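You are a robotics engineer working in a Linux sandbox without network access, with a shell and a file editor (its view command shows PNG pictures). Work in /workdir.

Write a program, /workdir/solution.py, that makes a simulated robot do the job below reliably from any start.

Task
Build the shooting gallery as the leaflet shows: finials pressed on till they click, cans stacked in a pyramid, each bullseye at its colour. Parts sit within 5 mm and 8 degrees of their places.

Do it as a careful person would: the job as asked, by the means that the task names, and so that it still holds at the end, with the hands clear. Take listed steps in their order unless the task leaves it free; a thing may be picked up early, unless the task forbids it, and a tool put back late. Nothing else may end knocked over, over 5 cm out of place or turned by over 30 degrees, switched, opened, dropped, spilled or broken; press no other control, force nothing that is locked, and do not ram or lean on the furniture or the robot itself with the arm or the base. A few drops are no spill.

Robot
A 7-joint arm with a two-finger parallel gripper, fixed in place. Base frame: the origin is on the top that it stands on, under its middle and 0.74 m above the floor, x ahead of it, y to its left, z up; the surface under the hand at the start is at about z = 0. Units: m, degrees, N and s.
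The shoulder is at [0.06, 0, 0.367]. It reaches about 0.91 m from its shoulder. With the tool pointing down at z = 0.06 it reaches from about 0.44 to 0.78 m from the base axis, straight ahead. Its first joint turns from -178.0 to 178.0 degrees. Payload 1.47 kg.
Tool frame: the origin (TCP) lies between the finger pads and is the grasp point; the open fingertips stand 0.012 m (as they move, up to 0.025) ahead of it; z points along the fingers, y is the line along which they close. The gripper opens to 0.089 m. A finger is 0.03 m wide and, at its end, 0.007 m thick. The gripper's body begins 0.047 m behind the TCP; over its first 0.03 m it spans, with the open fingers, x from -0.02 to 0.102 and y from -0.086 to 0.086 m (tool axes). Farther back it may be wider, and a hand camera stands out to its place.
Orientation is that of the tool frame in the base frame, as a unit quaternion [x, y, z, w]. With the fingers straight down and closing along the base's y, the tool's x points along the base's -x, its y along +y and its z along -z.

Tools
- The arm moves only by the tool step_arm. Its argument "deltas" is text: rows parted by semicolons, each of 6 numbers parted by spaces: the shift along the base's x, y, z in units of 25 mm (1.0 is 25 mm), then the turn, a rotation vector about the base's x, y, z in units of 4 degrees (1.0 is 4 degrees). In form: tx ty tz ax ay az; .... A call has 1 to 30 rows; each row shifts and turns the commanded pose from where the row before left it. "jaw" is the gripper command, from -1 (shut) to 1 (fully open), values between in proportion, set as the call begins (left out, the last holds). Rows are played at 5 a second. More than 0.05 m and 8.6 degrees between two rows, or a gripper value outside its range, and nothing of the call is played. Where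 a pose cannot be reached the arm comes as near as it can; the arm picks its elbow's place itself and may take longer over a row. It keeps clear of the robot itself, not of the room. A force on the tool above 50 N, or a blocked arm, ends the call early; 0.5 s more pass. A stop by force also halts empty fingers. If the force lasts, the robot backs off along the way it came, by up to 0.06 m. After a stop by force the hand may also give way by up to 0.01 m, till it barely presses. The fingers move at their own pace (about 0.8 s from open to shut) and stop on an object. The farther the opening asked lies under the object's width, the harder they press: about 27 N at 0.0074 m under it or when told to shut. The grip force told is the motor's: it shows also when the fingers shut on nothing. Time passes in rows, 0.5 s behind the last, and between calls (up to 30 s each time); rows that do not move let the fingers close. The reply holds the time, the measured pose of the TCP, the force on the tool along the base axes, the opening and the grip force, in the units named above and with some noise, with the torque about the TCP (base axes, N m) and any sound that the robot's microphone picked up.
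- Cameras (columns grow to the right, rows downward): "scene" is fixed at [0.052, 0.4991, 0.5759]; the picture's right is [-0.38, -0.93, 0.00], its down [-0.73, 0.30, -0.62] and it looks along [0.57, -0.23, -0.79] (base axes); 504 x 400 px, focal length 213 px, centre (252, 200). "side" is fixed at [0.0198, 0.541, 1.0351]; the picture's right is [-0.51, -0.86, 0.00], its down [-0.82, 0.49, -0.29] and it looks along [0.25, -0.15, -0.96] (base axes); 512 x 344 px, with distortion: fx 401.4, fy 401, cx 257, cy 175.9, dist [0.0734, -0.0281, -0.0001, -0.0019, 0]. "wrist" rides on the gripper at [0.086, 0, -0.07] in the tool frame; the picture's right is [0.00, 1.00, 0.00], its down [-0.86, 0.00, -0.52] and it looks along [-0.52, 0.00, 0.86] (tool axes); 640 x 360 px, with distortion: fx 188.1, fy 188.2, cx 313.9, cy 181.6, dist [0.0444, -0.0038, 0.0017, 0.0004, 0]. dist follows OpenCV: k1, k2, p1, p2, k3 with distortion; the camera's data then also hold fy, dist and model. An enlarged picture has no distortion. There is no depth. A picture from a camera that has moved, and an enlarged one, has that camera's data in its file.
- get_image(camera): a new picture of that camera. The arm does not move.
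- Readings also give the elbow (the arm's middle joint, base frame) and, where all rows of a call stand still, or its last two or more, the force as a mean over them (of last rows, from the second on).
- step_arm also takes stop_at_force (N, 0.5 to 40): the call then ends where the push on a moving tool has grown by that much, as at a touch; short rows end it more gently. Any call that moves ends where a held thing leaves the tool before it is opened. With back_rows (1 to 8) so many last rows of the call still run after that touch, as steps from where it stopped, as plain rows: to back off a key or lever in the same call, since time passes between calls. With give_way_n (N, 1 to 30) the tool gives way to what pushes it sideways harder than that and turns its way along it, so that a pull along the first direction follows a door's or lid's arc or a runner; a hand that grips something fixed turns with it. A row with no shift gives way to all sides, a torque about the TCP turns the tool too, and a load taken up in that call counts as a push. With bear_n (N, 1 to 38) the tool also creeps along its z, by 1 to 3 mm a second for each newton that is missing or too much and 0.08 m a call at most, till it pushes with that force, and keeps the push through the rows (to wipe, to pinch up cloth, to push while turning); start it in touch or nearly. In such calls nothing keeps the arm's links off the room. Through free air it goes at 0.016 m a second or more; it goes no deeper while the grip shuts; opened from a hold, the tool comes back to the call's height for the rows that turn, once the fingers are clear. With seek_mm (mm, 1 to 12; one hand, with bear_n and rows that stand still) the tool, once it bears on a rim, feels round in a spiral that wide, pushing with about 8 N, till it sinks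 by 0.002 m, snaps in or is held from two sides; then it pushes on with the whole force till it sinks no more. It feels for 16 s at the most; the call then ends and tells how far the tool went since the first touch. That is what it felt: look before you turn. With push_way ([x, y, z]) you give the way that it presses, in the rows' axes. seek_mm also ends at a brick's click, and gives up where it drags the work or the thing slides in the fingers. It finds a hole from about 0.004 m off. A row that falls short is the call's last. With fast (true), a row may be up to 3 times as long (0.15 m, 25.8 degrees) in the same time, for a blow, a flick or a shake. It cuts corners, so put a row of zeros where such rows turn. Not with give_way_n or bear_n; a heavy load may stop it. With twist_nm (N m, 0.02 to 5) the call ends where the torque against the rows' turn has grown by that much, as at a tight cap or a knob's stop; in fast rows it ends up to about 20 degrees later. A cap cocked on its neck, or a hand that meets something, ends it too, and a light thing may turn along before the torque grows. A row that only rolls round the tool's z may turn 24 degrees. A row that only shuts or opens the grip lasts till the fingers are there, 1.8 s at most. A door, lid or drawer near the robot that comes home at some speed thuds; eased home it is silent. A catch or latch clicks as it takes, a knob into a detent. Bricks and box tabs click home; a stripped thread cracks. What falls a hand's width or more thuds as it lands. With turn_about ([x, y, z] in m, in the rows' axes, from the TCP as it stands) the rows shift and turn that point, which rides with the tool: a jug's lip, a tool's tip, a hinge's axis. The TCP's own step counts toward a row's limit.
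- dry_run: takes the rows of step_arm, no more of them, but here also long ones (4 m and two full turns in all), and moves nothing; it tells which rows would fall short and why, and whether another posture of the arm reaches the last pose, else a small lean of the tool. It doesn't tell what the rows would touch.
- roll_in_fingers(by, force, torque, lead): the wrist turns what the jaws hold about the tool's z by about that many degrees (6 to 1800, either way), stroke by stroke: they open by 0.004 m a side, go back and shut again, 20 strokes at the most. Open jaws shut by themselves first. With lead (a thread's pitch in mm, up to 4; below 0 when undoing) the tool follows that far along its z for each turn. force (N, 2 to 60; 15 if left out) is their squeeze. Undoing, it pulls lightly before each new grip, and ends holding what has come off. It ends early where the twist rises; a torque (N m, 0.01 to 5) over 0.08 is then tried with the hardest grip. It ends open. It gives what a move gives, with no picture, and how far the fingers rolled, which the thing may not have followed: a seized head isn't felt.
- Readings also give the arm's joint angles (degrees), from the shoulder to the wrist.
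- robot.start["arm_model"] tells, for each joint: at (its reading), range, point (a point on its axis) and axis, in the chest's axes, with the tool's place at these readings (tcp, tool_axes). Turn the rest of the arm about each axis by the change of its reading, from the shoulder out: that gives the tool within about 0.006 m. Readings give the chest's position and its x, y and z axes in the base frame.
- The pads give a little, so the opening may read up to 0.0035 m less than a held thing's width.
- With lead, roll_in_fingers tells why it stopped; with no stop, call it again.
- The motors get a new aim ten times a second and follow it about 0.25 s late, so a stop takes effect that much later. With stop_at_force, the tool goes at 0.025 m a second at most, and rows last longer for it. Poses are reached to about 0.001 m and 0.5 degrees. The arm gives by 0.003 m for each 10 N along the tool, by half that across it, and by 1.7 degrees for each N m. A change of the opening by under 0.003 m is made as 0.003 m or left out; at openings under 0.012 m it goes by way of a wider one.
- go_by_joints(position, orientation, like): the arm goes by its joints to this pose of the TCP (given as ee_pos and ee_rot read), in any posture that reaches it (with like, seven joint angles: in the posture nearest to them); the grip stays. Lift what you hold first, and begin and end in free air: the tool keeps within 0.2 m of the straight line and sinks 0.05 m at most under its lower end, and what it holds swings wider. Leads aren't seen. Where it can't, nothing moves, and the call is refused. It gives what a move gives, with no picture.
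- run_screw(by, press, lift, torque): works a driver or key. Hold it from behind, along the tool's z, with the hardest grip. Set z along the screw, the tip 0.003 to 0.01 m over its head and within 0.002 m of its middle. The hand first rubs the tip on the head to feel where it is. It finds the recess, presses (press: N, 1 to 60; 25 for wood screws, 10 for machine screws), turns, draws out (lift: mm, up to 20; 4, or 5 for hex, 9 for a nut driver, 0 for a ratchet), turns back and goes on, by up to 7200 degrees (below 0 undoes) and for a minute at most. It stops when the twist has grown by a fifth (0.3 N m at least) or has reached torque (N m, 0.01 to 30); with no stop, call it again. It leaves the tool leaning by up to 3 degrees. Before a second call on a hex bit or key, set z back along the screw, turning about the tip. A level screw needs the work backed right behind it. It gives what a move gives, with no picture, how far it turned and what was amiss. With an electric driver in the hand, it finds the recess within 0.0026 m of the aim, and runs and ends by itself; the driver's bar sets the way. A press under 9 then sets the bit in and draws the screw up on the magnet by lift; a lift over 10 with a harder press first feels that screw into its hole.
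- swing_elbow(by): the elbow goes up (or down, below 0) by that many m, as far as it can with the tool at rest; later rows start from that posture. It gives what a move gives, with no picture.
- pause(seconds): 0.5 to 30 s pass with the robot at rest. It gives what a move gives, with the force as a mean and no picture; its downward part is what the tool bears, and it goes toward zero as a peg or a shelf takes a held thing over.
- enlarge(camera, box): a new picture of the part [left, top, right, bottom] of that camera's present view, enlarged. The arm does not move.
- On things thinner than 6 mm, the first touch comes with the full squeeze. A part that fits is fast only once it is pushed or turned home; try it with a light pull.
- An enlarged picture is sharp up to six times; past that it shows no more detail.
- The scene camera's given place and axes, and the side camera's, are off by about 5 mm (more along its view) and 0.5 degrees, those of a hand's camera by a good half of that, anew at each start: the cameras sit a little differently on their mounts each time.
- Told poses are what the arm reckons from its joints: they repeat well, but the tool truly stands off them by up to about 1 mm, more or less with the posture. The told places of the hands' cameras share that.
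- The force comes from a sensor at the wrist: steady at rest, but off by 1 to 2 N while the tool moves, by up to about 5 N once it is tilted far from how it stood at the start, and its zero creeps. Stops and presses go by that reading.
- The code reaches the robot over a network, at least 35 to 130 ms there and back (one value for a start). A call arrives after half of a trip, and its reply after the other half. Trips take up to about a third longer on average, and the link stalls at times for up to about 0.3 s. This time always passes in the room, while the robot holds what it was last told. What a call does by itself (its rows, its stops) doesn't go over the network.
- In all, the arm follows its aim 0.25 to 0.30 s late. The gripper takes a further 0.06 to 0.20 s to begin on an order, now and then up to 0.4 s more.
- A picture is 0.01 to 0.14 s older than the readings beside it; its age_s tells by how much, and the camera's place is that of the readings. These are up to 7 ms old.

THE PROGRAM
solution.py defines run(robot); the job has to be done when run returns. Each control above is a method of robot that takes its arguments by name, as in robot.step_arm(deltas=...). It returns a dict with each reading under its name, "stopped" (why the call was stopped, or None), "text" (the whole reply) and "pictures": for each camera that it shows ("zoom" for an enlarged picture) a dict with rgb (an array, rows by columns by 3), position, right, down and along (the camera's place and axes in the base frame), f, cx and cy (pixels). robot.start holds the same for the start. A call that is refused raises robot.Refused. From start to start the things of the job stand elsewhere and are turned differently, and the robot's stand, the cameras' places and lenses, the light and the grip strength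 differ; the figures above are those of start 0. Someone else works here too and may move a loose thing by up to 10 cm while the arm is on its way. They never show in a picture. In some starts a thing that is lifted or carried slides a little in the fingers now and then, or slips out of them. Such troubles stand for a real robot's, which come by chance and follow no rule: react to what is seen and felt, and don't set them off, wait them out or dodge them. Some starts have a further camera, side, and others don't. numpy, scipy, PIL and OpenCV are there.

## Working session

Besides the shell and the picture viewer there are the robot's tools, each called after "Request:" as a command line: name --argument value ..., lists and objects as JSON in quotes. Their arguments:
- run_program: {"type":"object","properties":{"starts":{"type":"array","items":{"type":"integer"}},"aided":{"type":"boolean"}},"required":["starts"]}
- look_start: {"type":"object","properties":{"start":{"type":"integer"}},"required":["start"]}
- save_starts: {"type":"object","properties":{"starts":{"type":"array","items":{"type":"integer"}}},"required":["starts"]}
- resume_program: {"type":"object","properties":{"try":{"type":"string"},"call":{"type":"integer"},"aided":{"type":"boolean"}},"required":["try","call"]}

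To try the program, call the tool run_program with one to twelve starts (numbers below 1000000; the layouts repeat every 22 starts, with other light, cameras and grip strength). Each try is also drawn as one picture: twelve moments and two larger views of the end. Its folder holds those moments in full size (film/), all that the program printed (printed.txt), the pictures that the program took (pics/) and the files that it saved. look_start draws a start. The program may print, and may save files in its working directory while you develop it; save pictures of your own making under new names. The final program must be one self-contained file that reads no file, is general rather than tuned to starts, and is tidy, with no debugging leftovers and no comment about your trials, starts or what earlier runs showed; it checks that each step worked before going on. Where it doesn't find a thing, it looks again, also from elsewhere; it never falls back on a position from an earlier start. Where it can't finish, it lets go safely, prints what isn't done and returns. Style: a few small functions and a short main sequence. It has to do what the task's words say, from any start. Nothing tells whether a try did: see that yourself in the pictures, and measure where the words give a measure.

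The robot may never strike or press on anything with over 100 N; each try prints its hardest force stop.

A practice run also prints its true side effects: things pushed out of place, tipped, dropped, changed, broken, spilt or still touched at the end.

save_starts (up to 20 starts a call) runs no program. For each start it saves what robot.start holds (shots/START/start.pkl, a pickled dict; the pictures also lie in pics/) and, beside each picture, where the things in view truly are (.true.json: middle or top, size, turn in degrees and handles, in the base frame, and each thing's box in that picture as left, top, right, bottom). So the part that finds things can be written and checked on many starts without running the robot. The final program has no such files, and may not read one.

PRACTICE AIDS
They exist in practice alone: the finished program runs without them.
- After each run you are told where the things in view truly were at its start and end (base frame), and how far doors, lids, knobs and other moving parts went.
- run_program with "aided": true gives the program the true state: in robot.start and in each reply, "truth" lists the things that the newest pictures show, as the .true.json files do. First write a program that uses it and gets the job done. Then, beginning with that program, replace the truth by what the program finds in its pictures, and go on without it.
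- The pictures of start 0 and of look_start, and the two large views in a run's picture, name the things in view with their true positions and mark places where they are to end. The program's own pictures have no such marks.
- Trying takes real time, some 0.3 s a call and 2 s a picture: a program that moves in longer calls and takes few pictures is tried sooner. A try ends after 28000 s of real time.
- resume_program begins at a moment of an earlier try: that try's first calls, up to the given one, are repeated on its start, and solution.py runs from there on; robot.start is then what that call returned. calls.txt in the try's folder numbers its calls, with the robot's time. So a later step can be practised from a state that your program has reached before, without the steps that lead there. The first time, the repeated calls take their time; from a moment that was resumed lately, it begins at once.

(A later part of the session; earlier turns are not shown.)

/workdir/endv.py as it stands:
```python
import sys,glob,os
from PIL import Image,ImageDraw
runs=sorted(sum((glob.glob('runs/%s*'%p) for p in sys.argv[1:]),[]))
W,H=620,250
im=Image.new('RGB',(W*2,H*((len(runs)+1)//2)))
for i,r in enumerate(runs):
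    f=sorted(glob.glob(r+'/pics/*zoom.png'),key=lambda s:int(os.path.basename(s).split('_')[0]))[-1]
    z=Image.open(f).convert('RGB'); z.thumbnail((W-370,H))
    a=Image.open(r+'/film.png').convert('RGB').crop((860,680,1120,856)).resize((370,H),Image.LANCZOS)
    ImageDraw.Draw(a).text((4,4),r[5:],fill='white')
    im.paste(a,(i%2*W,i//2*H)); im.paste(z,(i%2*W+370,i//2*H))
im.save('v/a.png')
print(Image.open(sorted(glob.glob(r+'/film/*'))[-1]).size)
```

View /workdir/v/a.png

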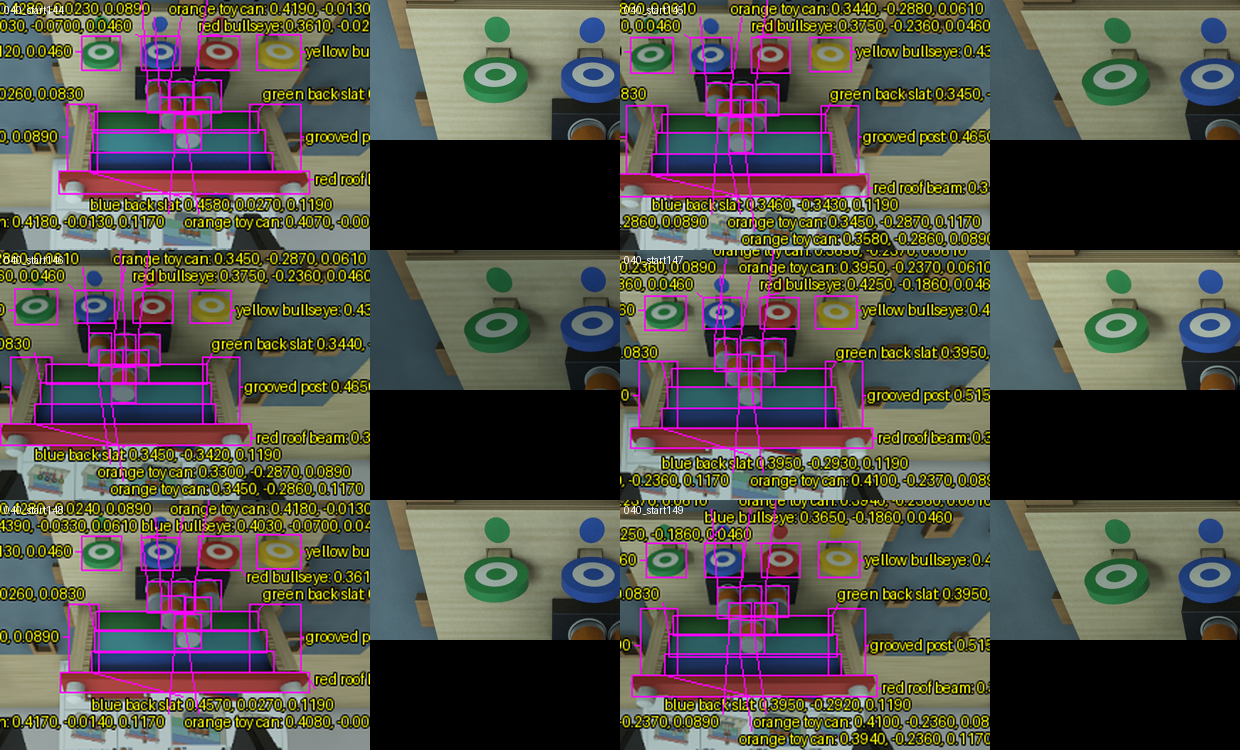

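Request:
run_program --starts '[121,142,154,159,161,163]'

```text
start 121: the program ran to its end; ended at 1324 s after 706 calls; force stops 0; side effects: none; picture: runs/041_start121/film.png
truly, at the start (base frame, m): grooved post middle [0.423, 0.605, 0.086], turned -90.0 degrees; grooved post middle [0.423, 0.185, 0.086], turned 90.0 degrees; green back slat middle [0.41, 0.395, 0.029], turned -90.0 degrees; teal back slat middle [0.313, 0.73, 0.029], turned 0.0 degrees; blue back slat middle [0.45, 0.395, 0.029], turned -90.0 degrees; red roof beam middle [0.313, 0.06, 0.017], turned 0.0 degrees; yellow bullseye middle [0.223, 0.67, 0.043], turned -90.0 degrees; red bullseye middle [0.323, 0.598, 0.043], turned -90.0 degrees; blue bullseye middle [0.323, 0.67, 0.043], turned -90.0 degrees; green bullseye middle [0.223, 0.598, 0.043], turned -90.0 degrees; orange toy can middle [0.368, 0.199, 0.025], turned -94.0 degrees; orange toy can middle [0.32, 0.165, 0.025], turned 46.0 degrees; orange toy can middle [0.275, 0.213, 0.025], turned -141.0 degrees; orange toy can middle [0.293, 0.104, 0.025], turned 72.0 degrees; orange toy can middle [0.208, 0.192, 0.025], turned -90.0 degrees; orange toy can middle [0.208, 0.126, 0.025], turned -90.0 degrees
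truly, at the end (base frame, m): grooved post middle [0.342, 0.275, 0.089], turned 90.0 degrees; grooved post middle [0.342, 0.515, 0.089], turned -90.0 degrees; green back slat middle [0.342, 0.395, 0.047], turned -90.0 degrees; teal back slat middle [0.342, 0.396, 0.083], turned 90.0 degrees; blue back slat middle [0.342, 0.396, 0.119], turned -90.0 degrees; red roof beam middle [0.342, 0.395, 0.145], turned 90.0 degrees; yellow bullseye middle [0.236, 0.486, 0.046], turned -90.0 degrees; red bullseye middle [0.236, 0.425, 0.046], turned -90.0 degrees; blue bullseye middle [0.236, 0.365, 0.046], turned -90.0 degrees; green bullseye middle [0.236, 0.306, 0.046], turned -90.0 degrees; orange toy can middle [0.286, 0.395, 0.061], turned 37.0 degrees; orange toy can middle [0.286, 0.381, 0.089], turned 66.0 degrees; orange toy can middle [0.285, 0.366, 0.061], turned 149.0 degrees; orange toy can middle [0.285, 0.395, 0.117], turned 52.0 degrees; orange toy can middle [0.286, 0.424, 0.061], turned -50.0 degrees; orange toy can middle [0.286, 0.41, 0.089], turned -1.0 degrees
Trouble with the wood post: the fingers did not get round it
The shooting gallery is built.

start 142: the program ran to its end; ended at 1461 s after 758 calls; force stops 0; side effects: none; picture: runs/041_start142/film.png
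truly, at the start (base frame, m): grooved post middle [0.555, -0.423, 0.086], turned -180.0 degrees; grooved post middle [0.135, -0.423, 0.086], turned 0.0 degrees; green back slat middle [0.345, -0.41, 0.029], turned 180.0 degrees; teal back slat middle [0.68, -0.313, 0.029], turned -90.0 degrees; blue back slat middle [0.345, -0.45, 0.029], turned 180.0 degrees; red roof beam middle [0.01, -0.313, 0.017], turned -90.0 degrees; yellow bullseye middle [0.62, -0.223, 0.043], turned 180.0 degrees; red bullseye middle [0.548, -0.323, 0.043], turned 180.0 degrees; blue bullseye middle [0.62, -0.323, 0.043], turned 180.0 degrees; green bullseye middle [0.548, -0.223, 0.043], turned 180.0 degrees; orange toy can middle [0.143, -0.335, 0.025], turned 102.0 degrees; orange toy can middle [0.076, -0.348, 0.025], turned 180.0 degrees; orange toy can middle [0.142, -0.278, 0.025], turned 180.0 degrees; orange toy can middle [0.084, -0.286, 0.025], turned -131.0 degrees; orange toy can middle [0.142, -0.208, 0.025], turned 180.0 degrees; orange toy can middle [0.076, -0.208, 0.025], turned 180.0 degrees
truly, at the end (base frame, m): grooved post middle [0.465, -0.342, 0.089], turned -180.0 degrees; grooved post middle [0.225, -0.342, 0.089], turned 0.0 degrees; green back slat middle [0.345, -0.342, 0.047], turned -180.0 degrees; teal back slat middle [0.345, -0.342, 0.083], turned 0.0 degrees; blue back slat middle [0.345, -0.342, 0.119], turned -180.0 degrees; red roof beam middle [0.345, -0.343, 0.145], turned 0.0 degrees; yellow bullseye middle [0.435, -0.236, 0.046], turned -180.0 degrees; red bullseye middle [0.374, -0.236, 0.046], turned 180.0 degrees; blue bullseye middle [0.315, -0.236, 0.046], turned 0.0 degrees; green bullseye middle [0.255, -0.237, 0.046], turned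 178.0 degrees; orange toy can middle [0.345, -0.287, 0.061], turned -138.0 degrees; orange toy can middle [0.36, -0.287, 0.089], turned -53.0 degrees; orange toy can middle [0.315, -0.286, 0.061], turned 110.0 degrees; orange toy can middle [0.33, -0.286, 0.089], turned -71.0 degrees; orange toy can middle [0.374, -0.286, 0.061], turned -49.0 degrees; orange toy can middle [0.345, -0.286, 0.117], turned 180.0 degrees
Trouble with the blue slat: the arm was stopped in row 12: the held thing left the tool
The shooting gallery is built.

start 154: the program ran to its end; ended at 1183 s after 627 calls; force stops 0; side effects: none; picture: runs/041_start154/film.png
truly, at the start (base frame, m): grooved post middle [0.423, 0.605, 0.086], turned -90.0 degrees; grooved post middle [0.423, 0.185, 0.086], turned 90.0 degrees; green back slat middle [0.41, 0.395, 0.029], turned -90.0 degrees; teal back slat middle [0.313, 0.73, 0.029], turned 0.0 degrees; blue back slat middle [0.45, 0.395, 0.029], turned -90.0 degrees; red roof beam middle [0.313, 0.06, 0.017], turned 0.0 degrees; yellow bullseye middle [0.223, 0.67, 0.043], turned -90.0 degrees; red bullseye middle [0.323, 0.598, 0.043], turned -90.0 degrees; blue bullseye middle [0.323, 0.67, 0.043], turned -90.0 degrees; green bullseye middle [0.223, 0.598, 0.043], turned -90.0 degrees; orange toy can middle [0.334, 0.203, 0.025], turned -13.0 degrees; orange toy can middle [0.342, 0.104, 0.025], turned -89.0 degrees; orange toy can middle [0.258, 0.217, 0.025], turned 163.0 degrees; orange toy can middle [0.278, 0.126, 0.025], turned -90.0 degrees; orange toy can middle [0.208, 0.192, 0.025], turned -90.0 degrees; orange toy can middle [0.208, 0.126, 0.025], turned -90.0 degrees
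truly, at the end (base frame, m): grooved post middle [0.342, 0.515, 0.089], turned -90.0 degrees; grooved post middle [0.342, 0.275, 0.089], turned 90.0 degrees; green back slat middle [0.342, 0.396, 0.047], turned -90.0 degrees; teal back slat middle [0.342, 0.395, 0.083], turned 90.0 degrees; blue back slat middle [0.342, 0.396, 0.119], turned -90.0 degrees; red roof beam middle [0.343, 0.395, 0.145], turned 90.0 degrees; yellow bullseye middle [0.236, 0.485, 0.046], turned -90.0 degrees; red bullseye middle [0.236, 0.426, 0.046], turned -90.0 degrees; blue bullseye middle [0.236, 0.365, 0.046], turned -90.0 degrees; green bullseye middle [0.236, 0.305, 0.046], turned -90.0 degrees; orange toy can middle [0.286, 0.396, 0.061], turned 104.0 degrees; orange toy can middle [0.285, 0.395, 0.117], turned -19.0 degrees; orange toy can middle [0.286, 0.367, 0.061], turned -127.0 degrees; orange toy can middle [0.287, 0.381, 0.089], turned 40.0 degrees; orange toy can middle [0.286, 0.424, 0.061], turned -49.0 degrees; orange toy can middle [0.286, 0.41, 0.089], turned 0.0 degrees
Trouble with the orange can: it is not where it should be
The shooting gallery is built.

start 159: the program ran to its end; ended at 2293 s after 1104 calls; force stops 0; side effects: none; picture: runs/041_start159/film.png
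truly, at the start (base frame, m): grooved post middle [0.366, 0.232, 0.086], turned -45.0 degrees; grooved post middle [0.663, -0.065, 0.086], turned 135.0 degrees; green back slat middle [0.506, 0.074, 0.029], turned -45.0 degrees; teal back slat middle [0.2, 0.243, 0.029], turned 45.0 degrees; blue back slat middle [0.534, 0.103, 0.029], turned -45.0 degrees; red roof beam middle [0.674, -0.231, 0.017], turned 45.0 degrees; yellow bullseye middle [0.179, 0.136, 0.043], turned -45.0 degrees; red bullseye middle [0.301, 0.156, 0.043], turned -45.0 degrees; blue bullseye middle [0.25, 0.207, 0.043], turned -45.0 degrees; green bullseye middle [0.23, 0.086, 0.043], turned -45.0 degrees; orange toy can middle [0.605, -0.113, 0.025], turned -45.0 degrees; orange toy can middle [0.68, -0.163, 0.025], turned -4.0 degrees; orange toy can middle [0.556, -0.163, 0.025], turned -45.0 degrees; orange toy can middle [0.618, -0.209, 0.025], turned 122.0 degrees; orange toy can middle [0.506, -0.212, 0.025], turned -45.0 degrees; orange toy can middle [0.553, -0.259, 0.025], turned -45.0 degrees
truly, at the end (base frame, m): grooved post middle [0.373, 0.111, 0.089], turned -45.0 degrees; grooved post middle [0.543, -0.059, 0.089], turned 135.0 degrees; green back slat middle [0.458, 0.026, 0.047], turned -45.0 degrees; teal back slat middle [0.458, 0.027, 0.083], turned -45.0 degrees; blue back slat middle [0.458, 0.027, 0.119], turned -45.0 degrees; red roof beam middle [0.459, 0.026, 0.145], turned -45.0 degrees; yellow bullseye middle [0.32, 0.015, 0.046], turned 135.0 degrees; red bullseye middle [0.362, -0.028, 0.046], turned -45.0 degrees; blue bullseye middle [0.405, -0.07, 0.046], turned 135.0 degrees; green bullseye middle [0.447, -0.113, 0.046], turned -45.0 degrees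; orange toy can middle [0.419, -0.012, 0.061], turned -37.0 degrees; orange toy can middle [0.418, -0.014, 0.117], turned 56.0 degrees; orange toy can middle [0.398, 0.007, 0.061], turned 15.0 degrees; orange toy can middle [0.429, -0.024, 0.089], turned -8.0 degrees; orange toy can middle [0.439, -0.034, 0.061], turned -155.0 degrees; orange toy can middle [0.408, -0.004, 0.089], turned 26.0 degrees
Trouble with the teal slat: it does not go in
Trouble with the blue bullseye: it does not go in
The shooting gallery is built.

start 161: the program ran to its end; ended at 1112 s after 585 calls; force stops 0; side effects: none; picture: runs/041_start161/film.png
truly, at the start (base frame, m): grooved post middle [0.655, -0.373, 0.086], turned -180.0 degrees; grooved post middle [0.235, -0.373, 0.086], turned 0.0 degrees; green back slat middle [0.445, -0.36, 0.029], turned 180.0 degrees; teal back slat middle [0.78, -0.263, 0.029], turned -90.0 degrees; blue back slat middle [0.445, -0.4, 0.029], turned 180.0 degrees; red roof beam middle [0.11, -0.263, 0.017], turned -90.0 degrees; yellow bullseye middle [0.72, -0.173, 0.043], turned 180.0 degrees; red bullseye middle [0.648, -0.273, 0.043], turned 180.0 degrees; blue bullseye middle [0.72, -0.273, 0.043], turned 180.0 degrees; green bullseye middle [0.648, -0.173, 0.043], turned 180.0 degrees; orange toy can middle [0.242, -0.298, 0.025], turned 180.0 degrees; orange toy can middle [0.188, -0.313, 0.025], turned 92.0 degrees; orange toy can middle [0.242, -0.228, 0.025], turned 180.0 degrees; orange toy can middle [0.171, -0.254, 0.025], turned -136.0 degrees; orange toy can middle [0.242, -0.158, 0.025], turned 180.0 degrees; orange toy can middle [0.176, -0.158, 0.025], turned 180.0 degrees
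truly, at the end (base frame, m): grooved post middle [0.565, -0.292, 0.089], turned -180.0 degrees; grooved post middle [0.325, -0.292, 0.089], turned 0.0 degrees; green back slat middle [0.445, -0.292, 0.047], turned -180.0 degrees; teal back slat middle [0.445, -0.292, 0.083], turned 0.0 degrees; blue back slat middle [0.445, -0.292, 0.119], turned 180.0 degrees; red roof beam middle [0.446, -0.293, 0.145], turned 0.0 degrees; yellow bullseye middle [0.535, -0.185, 0.046], turned -180.0 degrees; red bullseye middle [0.475, -0.185, 0.046], turned -180.0 degrees; blue bullseye middle [0.416, -0.186, 0.046], turned -180.0 degrees; green bullseye middle [0.355, -0.186, 0.046], turned -180.0 degrees; orange toy can middle [0.445, -0.237, 0.061], turned 10.0 degrees; orange toy can middle [0.431, -0.236, 0.089], turned 72.0 degrees; orange toy can middle [0.416, -0.237, 0.061], turned -20.0 degrees; orange toy can middle [0.459, -0.236, 0.089], turned -36.0 degrees; orange toy can middle [0.474, -0.237, 0.061], turned -139.0 degrees; orange toy can middle [0.445, -0.236, 0.117], turned 140.0 degrees
The shooting gallery is built.

start 163: the program ran to its end; ended at 1321 s after 674 calls; force stops 0; side effects: none; picture: runs/041_start163/film.png
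truly, at the start (base frame, m): grooved post middle [0.366, 0.232, 0.086], turned -45.0 degrees; grooved post middle [0.663, -0.065, 0.086], turned 135.0 degrees; green back slat middle [0.506, 0.074, 0.029], turned -45.0 degrees; teal back slat middle [0.2, 0.243, 0.029], turned 45.0 degrees; blue back slat middle [0.534, 0.103, 0.029], turned -45.0 degrees; red roof beam middle [0.674, -0.231, 0.017], turned 45.0 degrees; yellow bullseye middle [0.179, 0.136, 0.043], turned -45.0 degrees; red bullseye middle [0.301, 0.156, 0.043], turned -45.0 degrees; blue bullseye middle [0.25, 0.207, 0.043], turned -45.0 degrees; green bullseye middle [0.23, 0.086, 0.043], turned -45.0 degrees; orange toy can middle [0.615, -0.117, 0.025], turned -101.0 degrees; orange toy can middle [0.65, -0.175, 0.025], turned -82.0 degrees; orange toy can middle [0.556, -0.163, 0.025], turned -45.0 degrees; orange toy can middle [0.602, -0.209, 0.025], turned -45.0 degrees; orange toy can middle [0.506, -0.212, 0.025], turned -45.0 degrees; orange toy can middle [0.553, -0.259, 0.025], turned -45.0 degrees
truly, at the end (base frame, m): grooved post middle [0.372, 0.111, 0.089], turned -45.0 degrees; grooved post middle [0.542, -0.059, 0.089], turned 135.0 degrees; green back slat middle [0.458, 0.026, 0.047], turned -45.0 degrees; teal back slat middle [0.457, 0.027, 0.083], turned -45.0 degrees; blue back slat middle [0.457, 0.027, 0.119], turned -45.0 degrees; red roof beam middle [0.458, 0.026, 0.145], turned -45.0 degrees; yellow bullseye middle [0.319, 0.014, 0.046], turned 136.0 degrees; red bullseye middle [0.361, -0.028, 0.046], turned -45.0 degrees; blue bullseye middle [0.404, -0.07, 0.046], turned 135.0 degrees; green bullseye middle [0.446, -0.113, 0.046], turned -45.0 degrees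; orange toy can middle [0.438, -0.034, 0.061], turned -102.0 degrees; orange toy can middle [0.418, -0.014, 0.117], turned -21.0 degrees; orange toy can middle [0.397, 0.007, 0.061], turned 15.0 degrees; orange toy can middle [0.408, -0.003, 0.089], turned 26.0 degrees; orange toy can middle [0.418, -0.013, 0.061], turned -15.0 degrees; orange toy can middle [0.429, -0.024, 0.089], turned -25.0 degrees
The shooting gallery is built.
```

```bash
cd /workdir && python3 endv.py 041
```

```text
(640, 400)
```

View /workdir/v/a.png

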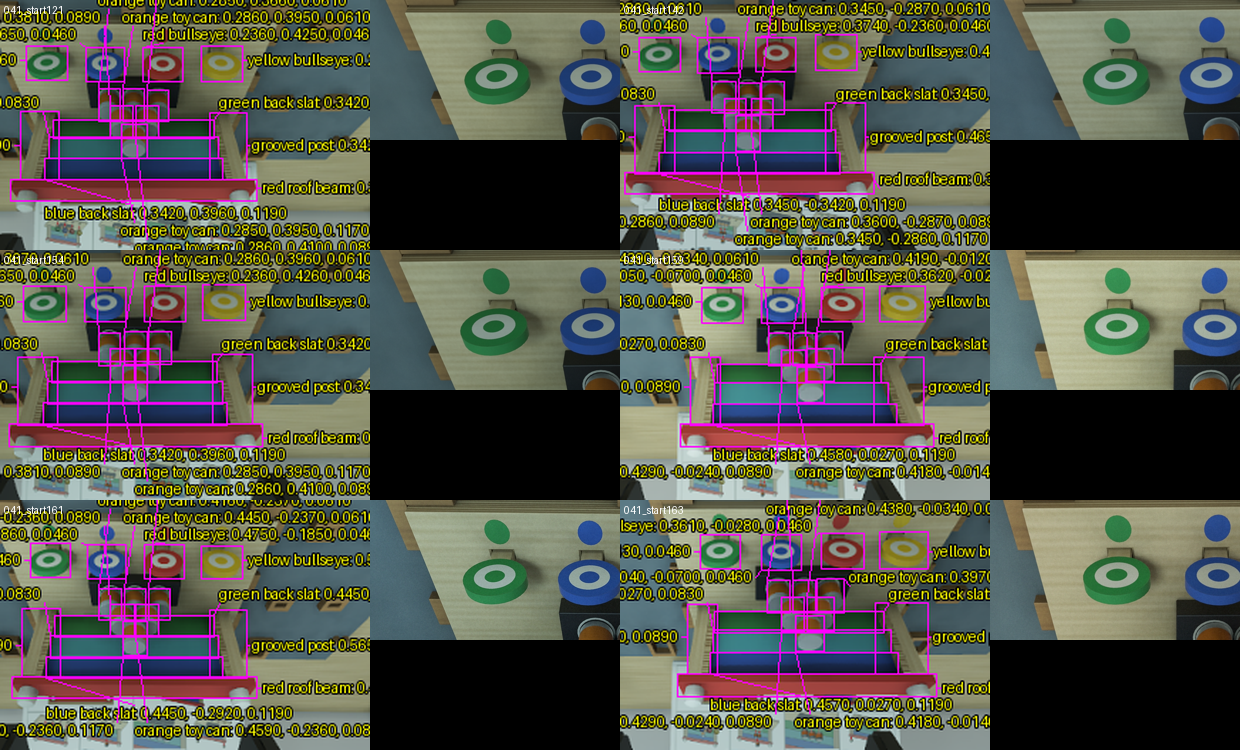

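```bash
cd /workdir && cat t50.py; echo; for r in 041_start121 041_start159; do ls runs/$r/pics | grep -E "wrist.png|scene.png|side.png" | tr '\n' ' '; echo; done; awk '{print $4}' runs/041_start159/calls.txt | sort | uniq -c
```

```text
import cv2,sys,numpy as np,glob
# t50.py cols scale run n,n,...   raw pics montage
cols,sc,run=int(sys.argv[1]),float(sys.argv[2]),sys.argv[3]; ims=[]
for n in sys.argv[4].split(','):
    f=glob.glob('runs/%s/pics/%03d_*.png'%(run,int(n)))
    if not f: continue
    im=cv2.imread(f[0]); im=cv2.resize(im,(int(640*sc),int(360*sc)),interpolation=cv2.INTER_AREA); cv2.putText(im,n,(5,16),0,0.5,(255,0,255),1); ims.append(im)
while len(ims)%cols: ims.append(ims[0]*0)
cv2.imwrite('v/a.png',np.vstack([np.hstack(ims[i:i+cols]) for i in range(0,len(ims),cols)]))

000_scene.png 000_side.png 000_wrist.png 003_scene.png 005_wrist.png 025_wrist.png 029_wrist.png 034_wrist.png 039_wrist.png 043_wrist.png 048_wrist.png 054_wrist.png 060_wrist.png 134_wrist.png 139_wrist.png 144_wrist.png 148_wrist.png 153_wrist.png 158_wrist.png 163_wrist.png 169_wrist.png 
000_scene.png 000_side.png 000_wrist.png 003_scene.png 005_wrist.png 032_wrist.png 039_wrist.png 045_wrist.png 052_wrist.png 057_wrist.png 062_wrist.png 066_wrist.png 071_wrist.png 076_wrist.png 083_wrist.png 090_wrist.png 097_wrist.png 1001_wrist.png 1008_wrist.png 1013_wrist.png 1019_wrist.png 1023_wrist.png 1027_wrist.png 1031_wrist.png 1035_wrist.png 1039_wrist.png 1045_wrist.png 1050_wrist.png 1056_wrist.png 1066_wrist.png 1070_wrist.png 1077_wrist.png 1081_wrist.png 1088_wrist.png 108_wrist.png 112_wrist.png 126_wrist.png 130_wrist.png 137_wrist.png 315_wrist.png 321_wrist.png 326_wrist.png 333_wrist.png 337_wrist.png 341_wrist.png 345_wrist.png 349_wrist.png 354_wrist.png 360_wrist.png 366_wrist.png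 372_wrist.png 382_wrist.png 386_wrist.png 395_wrist.png 399_wrist.png 407_wrist.png 414_wrist.png 418_wrist.png 424_wrist.png 
     22 dry_run
    175 enlarge
     56 get_image
    130 go_by_joints
    721 step_arm
```

View /workdir/runs/041_start121/film.png

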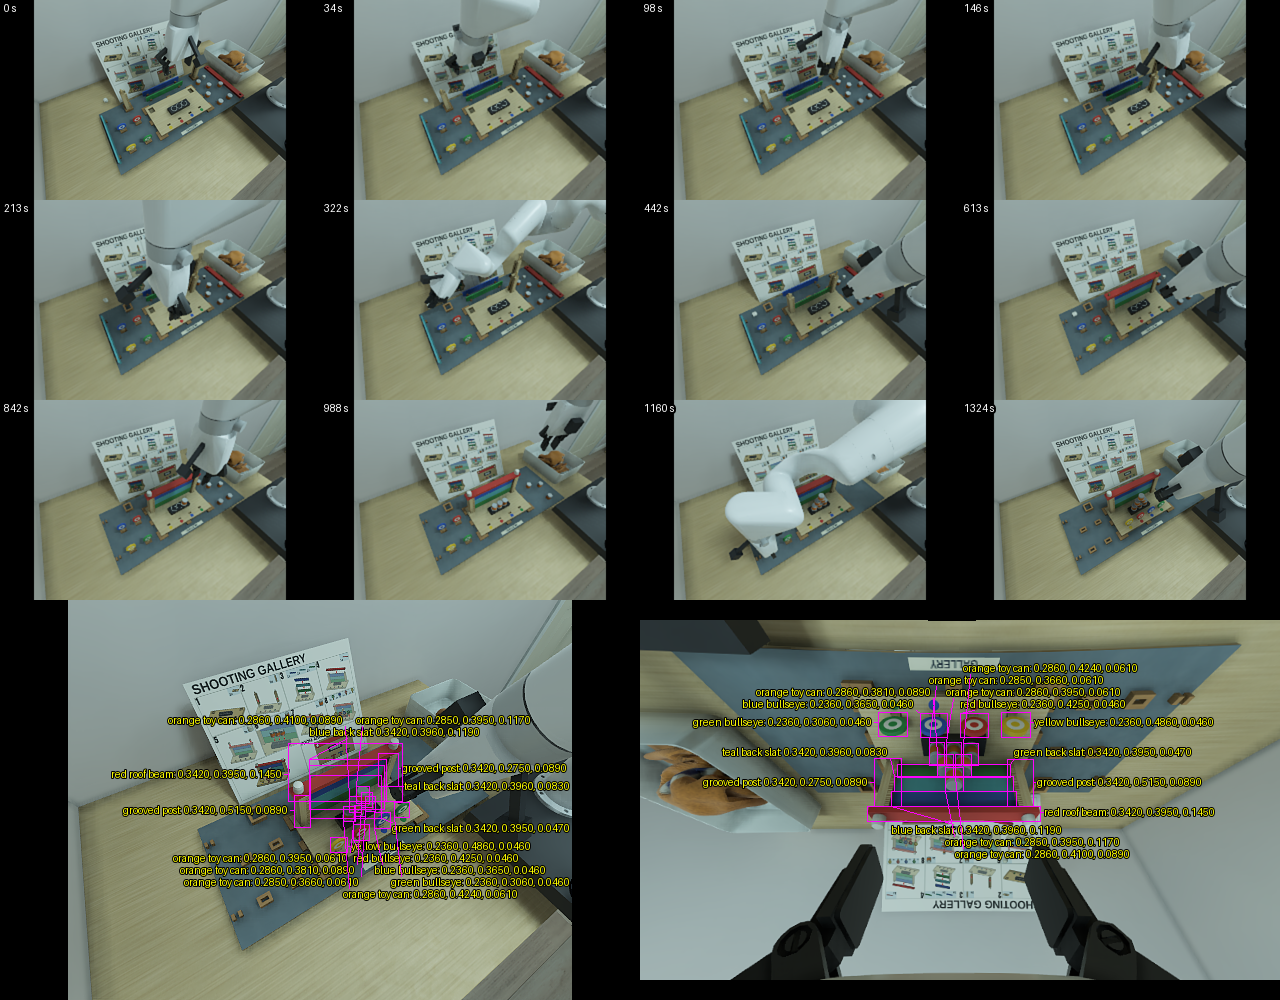

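```bash
cd /workdir && ls runs/041_start121/pics | grep png | awk -F_ '$1>=95 && $1<=215' | tr '\n' ' '; echo; ls runs/041_start159/pics | grep png | awk -F_ '$1>=215 && $1<=315' | tr '\n' ' '; echo; ls runs/041_start159/pics | grep png | sort -n | awk -F_ '$1>=900 && $1<=1001' | tr '\n' ' '; sed -n 88,112p runs/041_start121/calls.txt | tr '\n' ';'
```

```text
101_zoom.png 112_zoom.png 127_zoom.png 133_zoom.png 134_wrist.png 138_zoom.png 139_wrist.png 143_zoom.png 144_wrist.png 147_zoom.png 148_wrist.png 152_zoom.png 153_wrist.png 157_zoom.png 158_wrist.png 162_zoom.png 163_wrist.png 168_zoom.png 169_wrist.png 178_zoom.png 194_zoom.png 207_zoom.png 
215_zoom.png 216_zoom.png 230_zoom.png 236_zoom.png 237_zoom.png 249_zoom.png 250_zoom.png 258_zoom.png 259_zoom.png 264_zoom.png 265_zoom.png 273_zoom.png 274_zoom.png 278_zoom.png 279_zoom.png 284_zoom.png 285_zoom.png 305_zoom.png 306_zoom.png 314_zoom.png 315_wrist.png 
903_zoom.png 909_zoom.png 912_zoom.png 926_zoom.png 933_zoom.png 941_zoom.png 949_zoom.png 958_zoom.png 963_zoom.png 985_zoom.png 986_zoom.png 987_zoom.png 988_zoom.png 989_zoom.png 990_zoom.png 991_zoom.png 992_zoom.png 1000_zoom.png 1001_wrist.png 88 174.6 s go_by_joints;89 175.6 s go_by_joints;90 176.5 s go_by_joints;91 179.1 s step_arm;92 179.2 s enlarge;93 179.4 s dry_run;94 180.4 s step_arm;95 182.7 s step_arm;96 185.4 s step_arm;97 192.1 s step_arm;98 193.9 s step_arm;99 195.1 s go_by_joints;100 200.9 s step_arm;101 202.1 s go_by_joints;102 203.1 s go_by_joints;103 204.3 s step_arm;104 206.1 s step_arm;105 206.1 s enlarge;106 212.8 s step_arm;107 218.2 s step_arm;108 219.4 s go_by_joints;109 220.8 s step_arm;110 220.8 s enlarge;111 220.8 s get_image;112 223.9 s step_arm;
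```

```bash
cd /workdir && python3 t50.py 3 0.62 041_start121 112,127,133,134,138,139,178,194,207 && cp v/a.png v/b.png && python3 t50.py 4 0.5 041_start159 230,236,237,249,250,258,259,264,265,273,274,278,279,284,285,305
```

```text
(no output)
```

View /workdir/v/b.png

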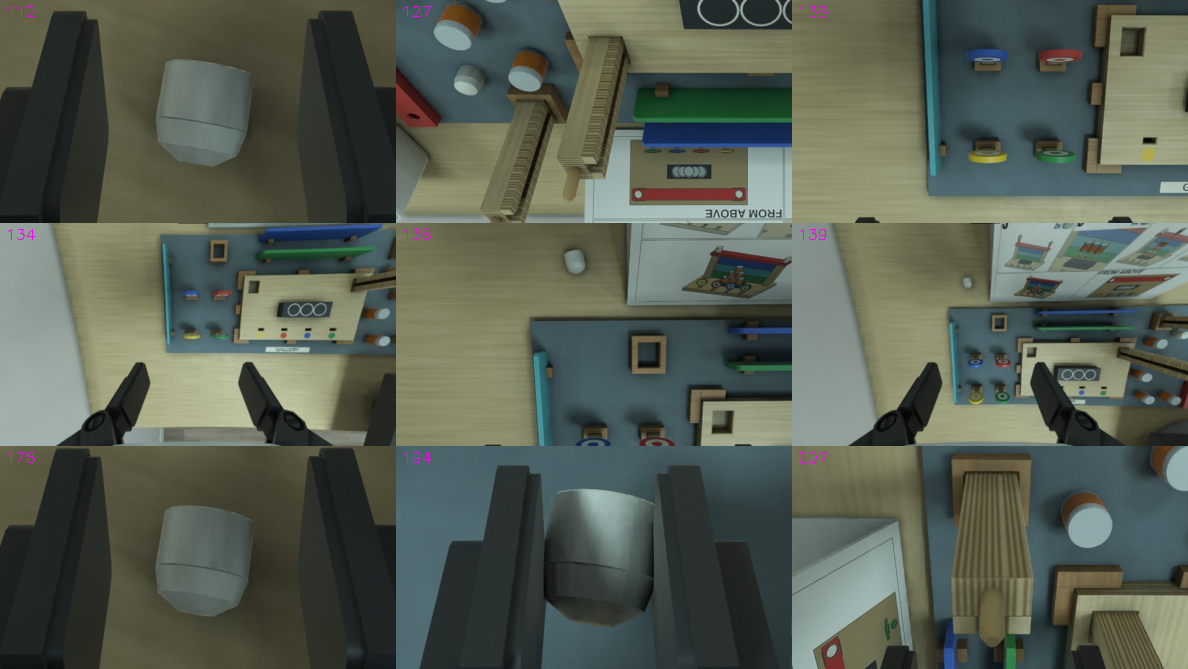

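View /workdir/v/a.png

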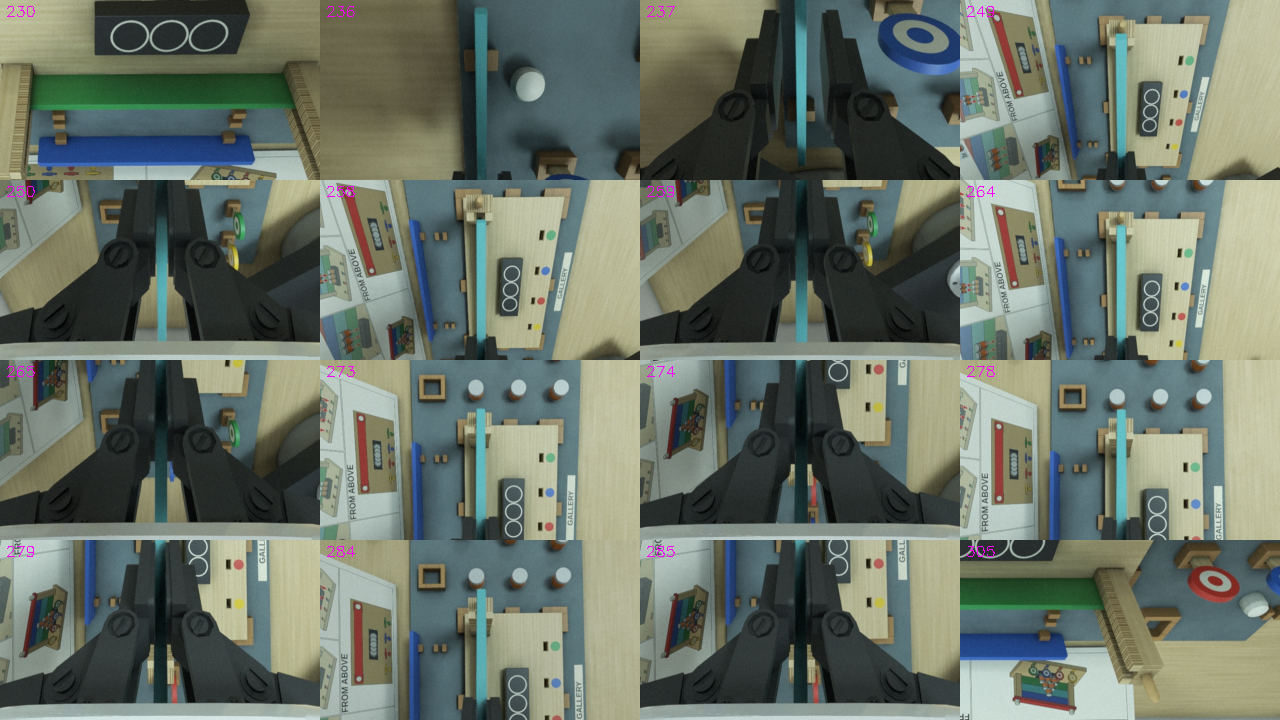

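```bash
cd /workdir && python3 t50.py 3 0.62 041_start159 306,315,321,326,333,337,418,424,430,431,432,433 && cp v/a.png v/b.png && ls runs/041_start159/pics | grep png | sort -n | awk -F_ '$1>=424 && $1<=560' | tr '\n' ' '; ls runs/041_start159/pics | grep png | sort -n | awk -F_ '$1>=860 && $1<=903' | tr '\n' ' '; ls runs/041_start159/pics | grep png | sort -n | awk -F_ '$1>=1088' | tr '\n' ' '; python3 t50.py 4 0.5 041_start159 903,909,912,926,933,941,949,958,963,985,1001,1008
```

```text
424_wrist.png 429_zoom.png 430_zoom.png 443_zoom.png 444_zoom.png 458_zoom.png 459_zoom.png 472_zoom.png 473_zoom.png 487_zoom.png 492_zoom.png 493_zoom.png 501_zoom.png 502_zoom.png 515_zoom.png 520_zoom.png 521_zoom.png 535_zoom.png 536_zoom.png 546_zoom.png 552_zoom.png 871_zoom.png 884_zoom.png 892_zoom.png 896_zoom.png 903_zoom.png 1088_wrist.png 1096_zoom.png 1112_zoom.png 1124_zoom.png 1131_zoom.png 1143_zoom.png 1152_zoom.png 1155_zoom.png 1156_zoom.png 1157_zoom.png 1158_zoom.png 1159_zoom.png 1160_zoom.png 1161_zoom.png 1162_zoom.png 1163_zoom.png 1164_zoom.png 
```

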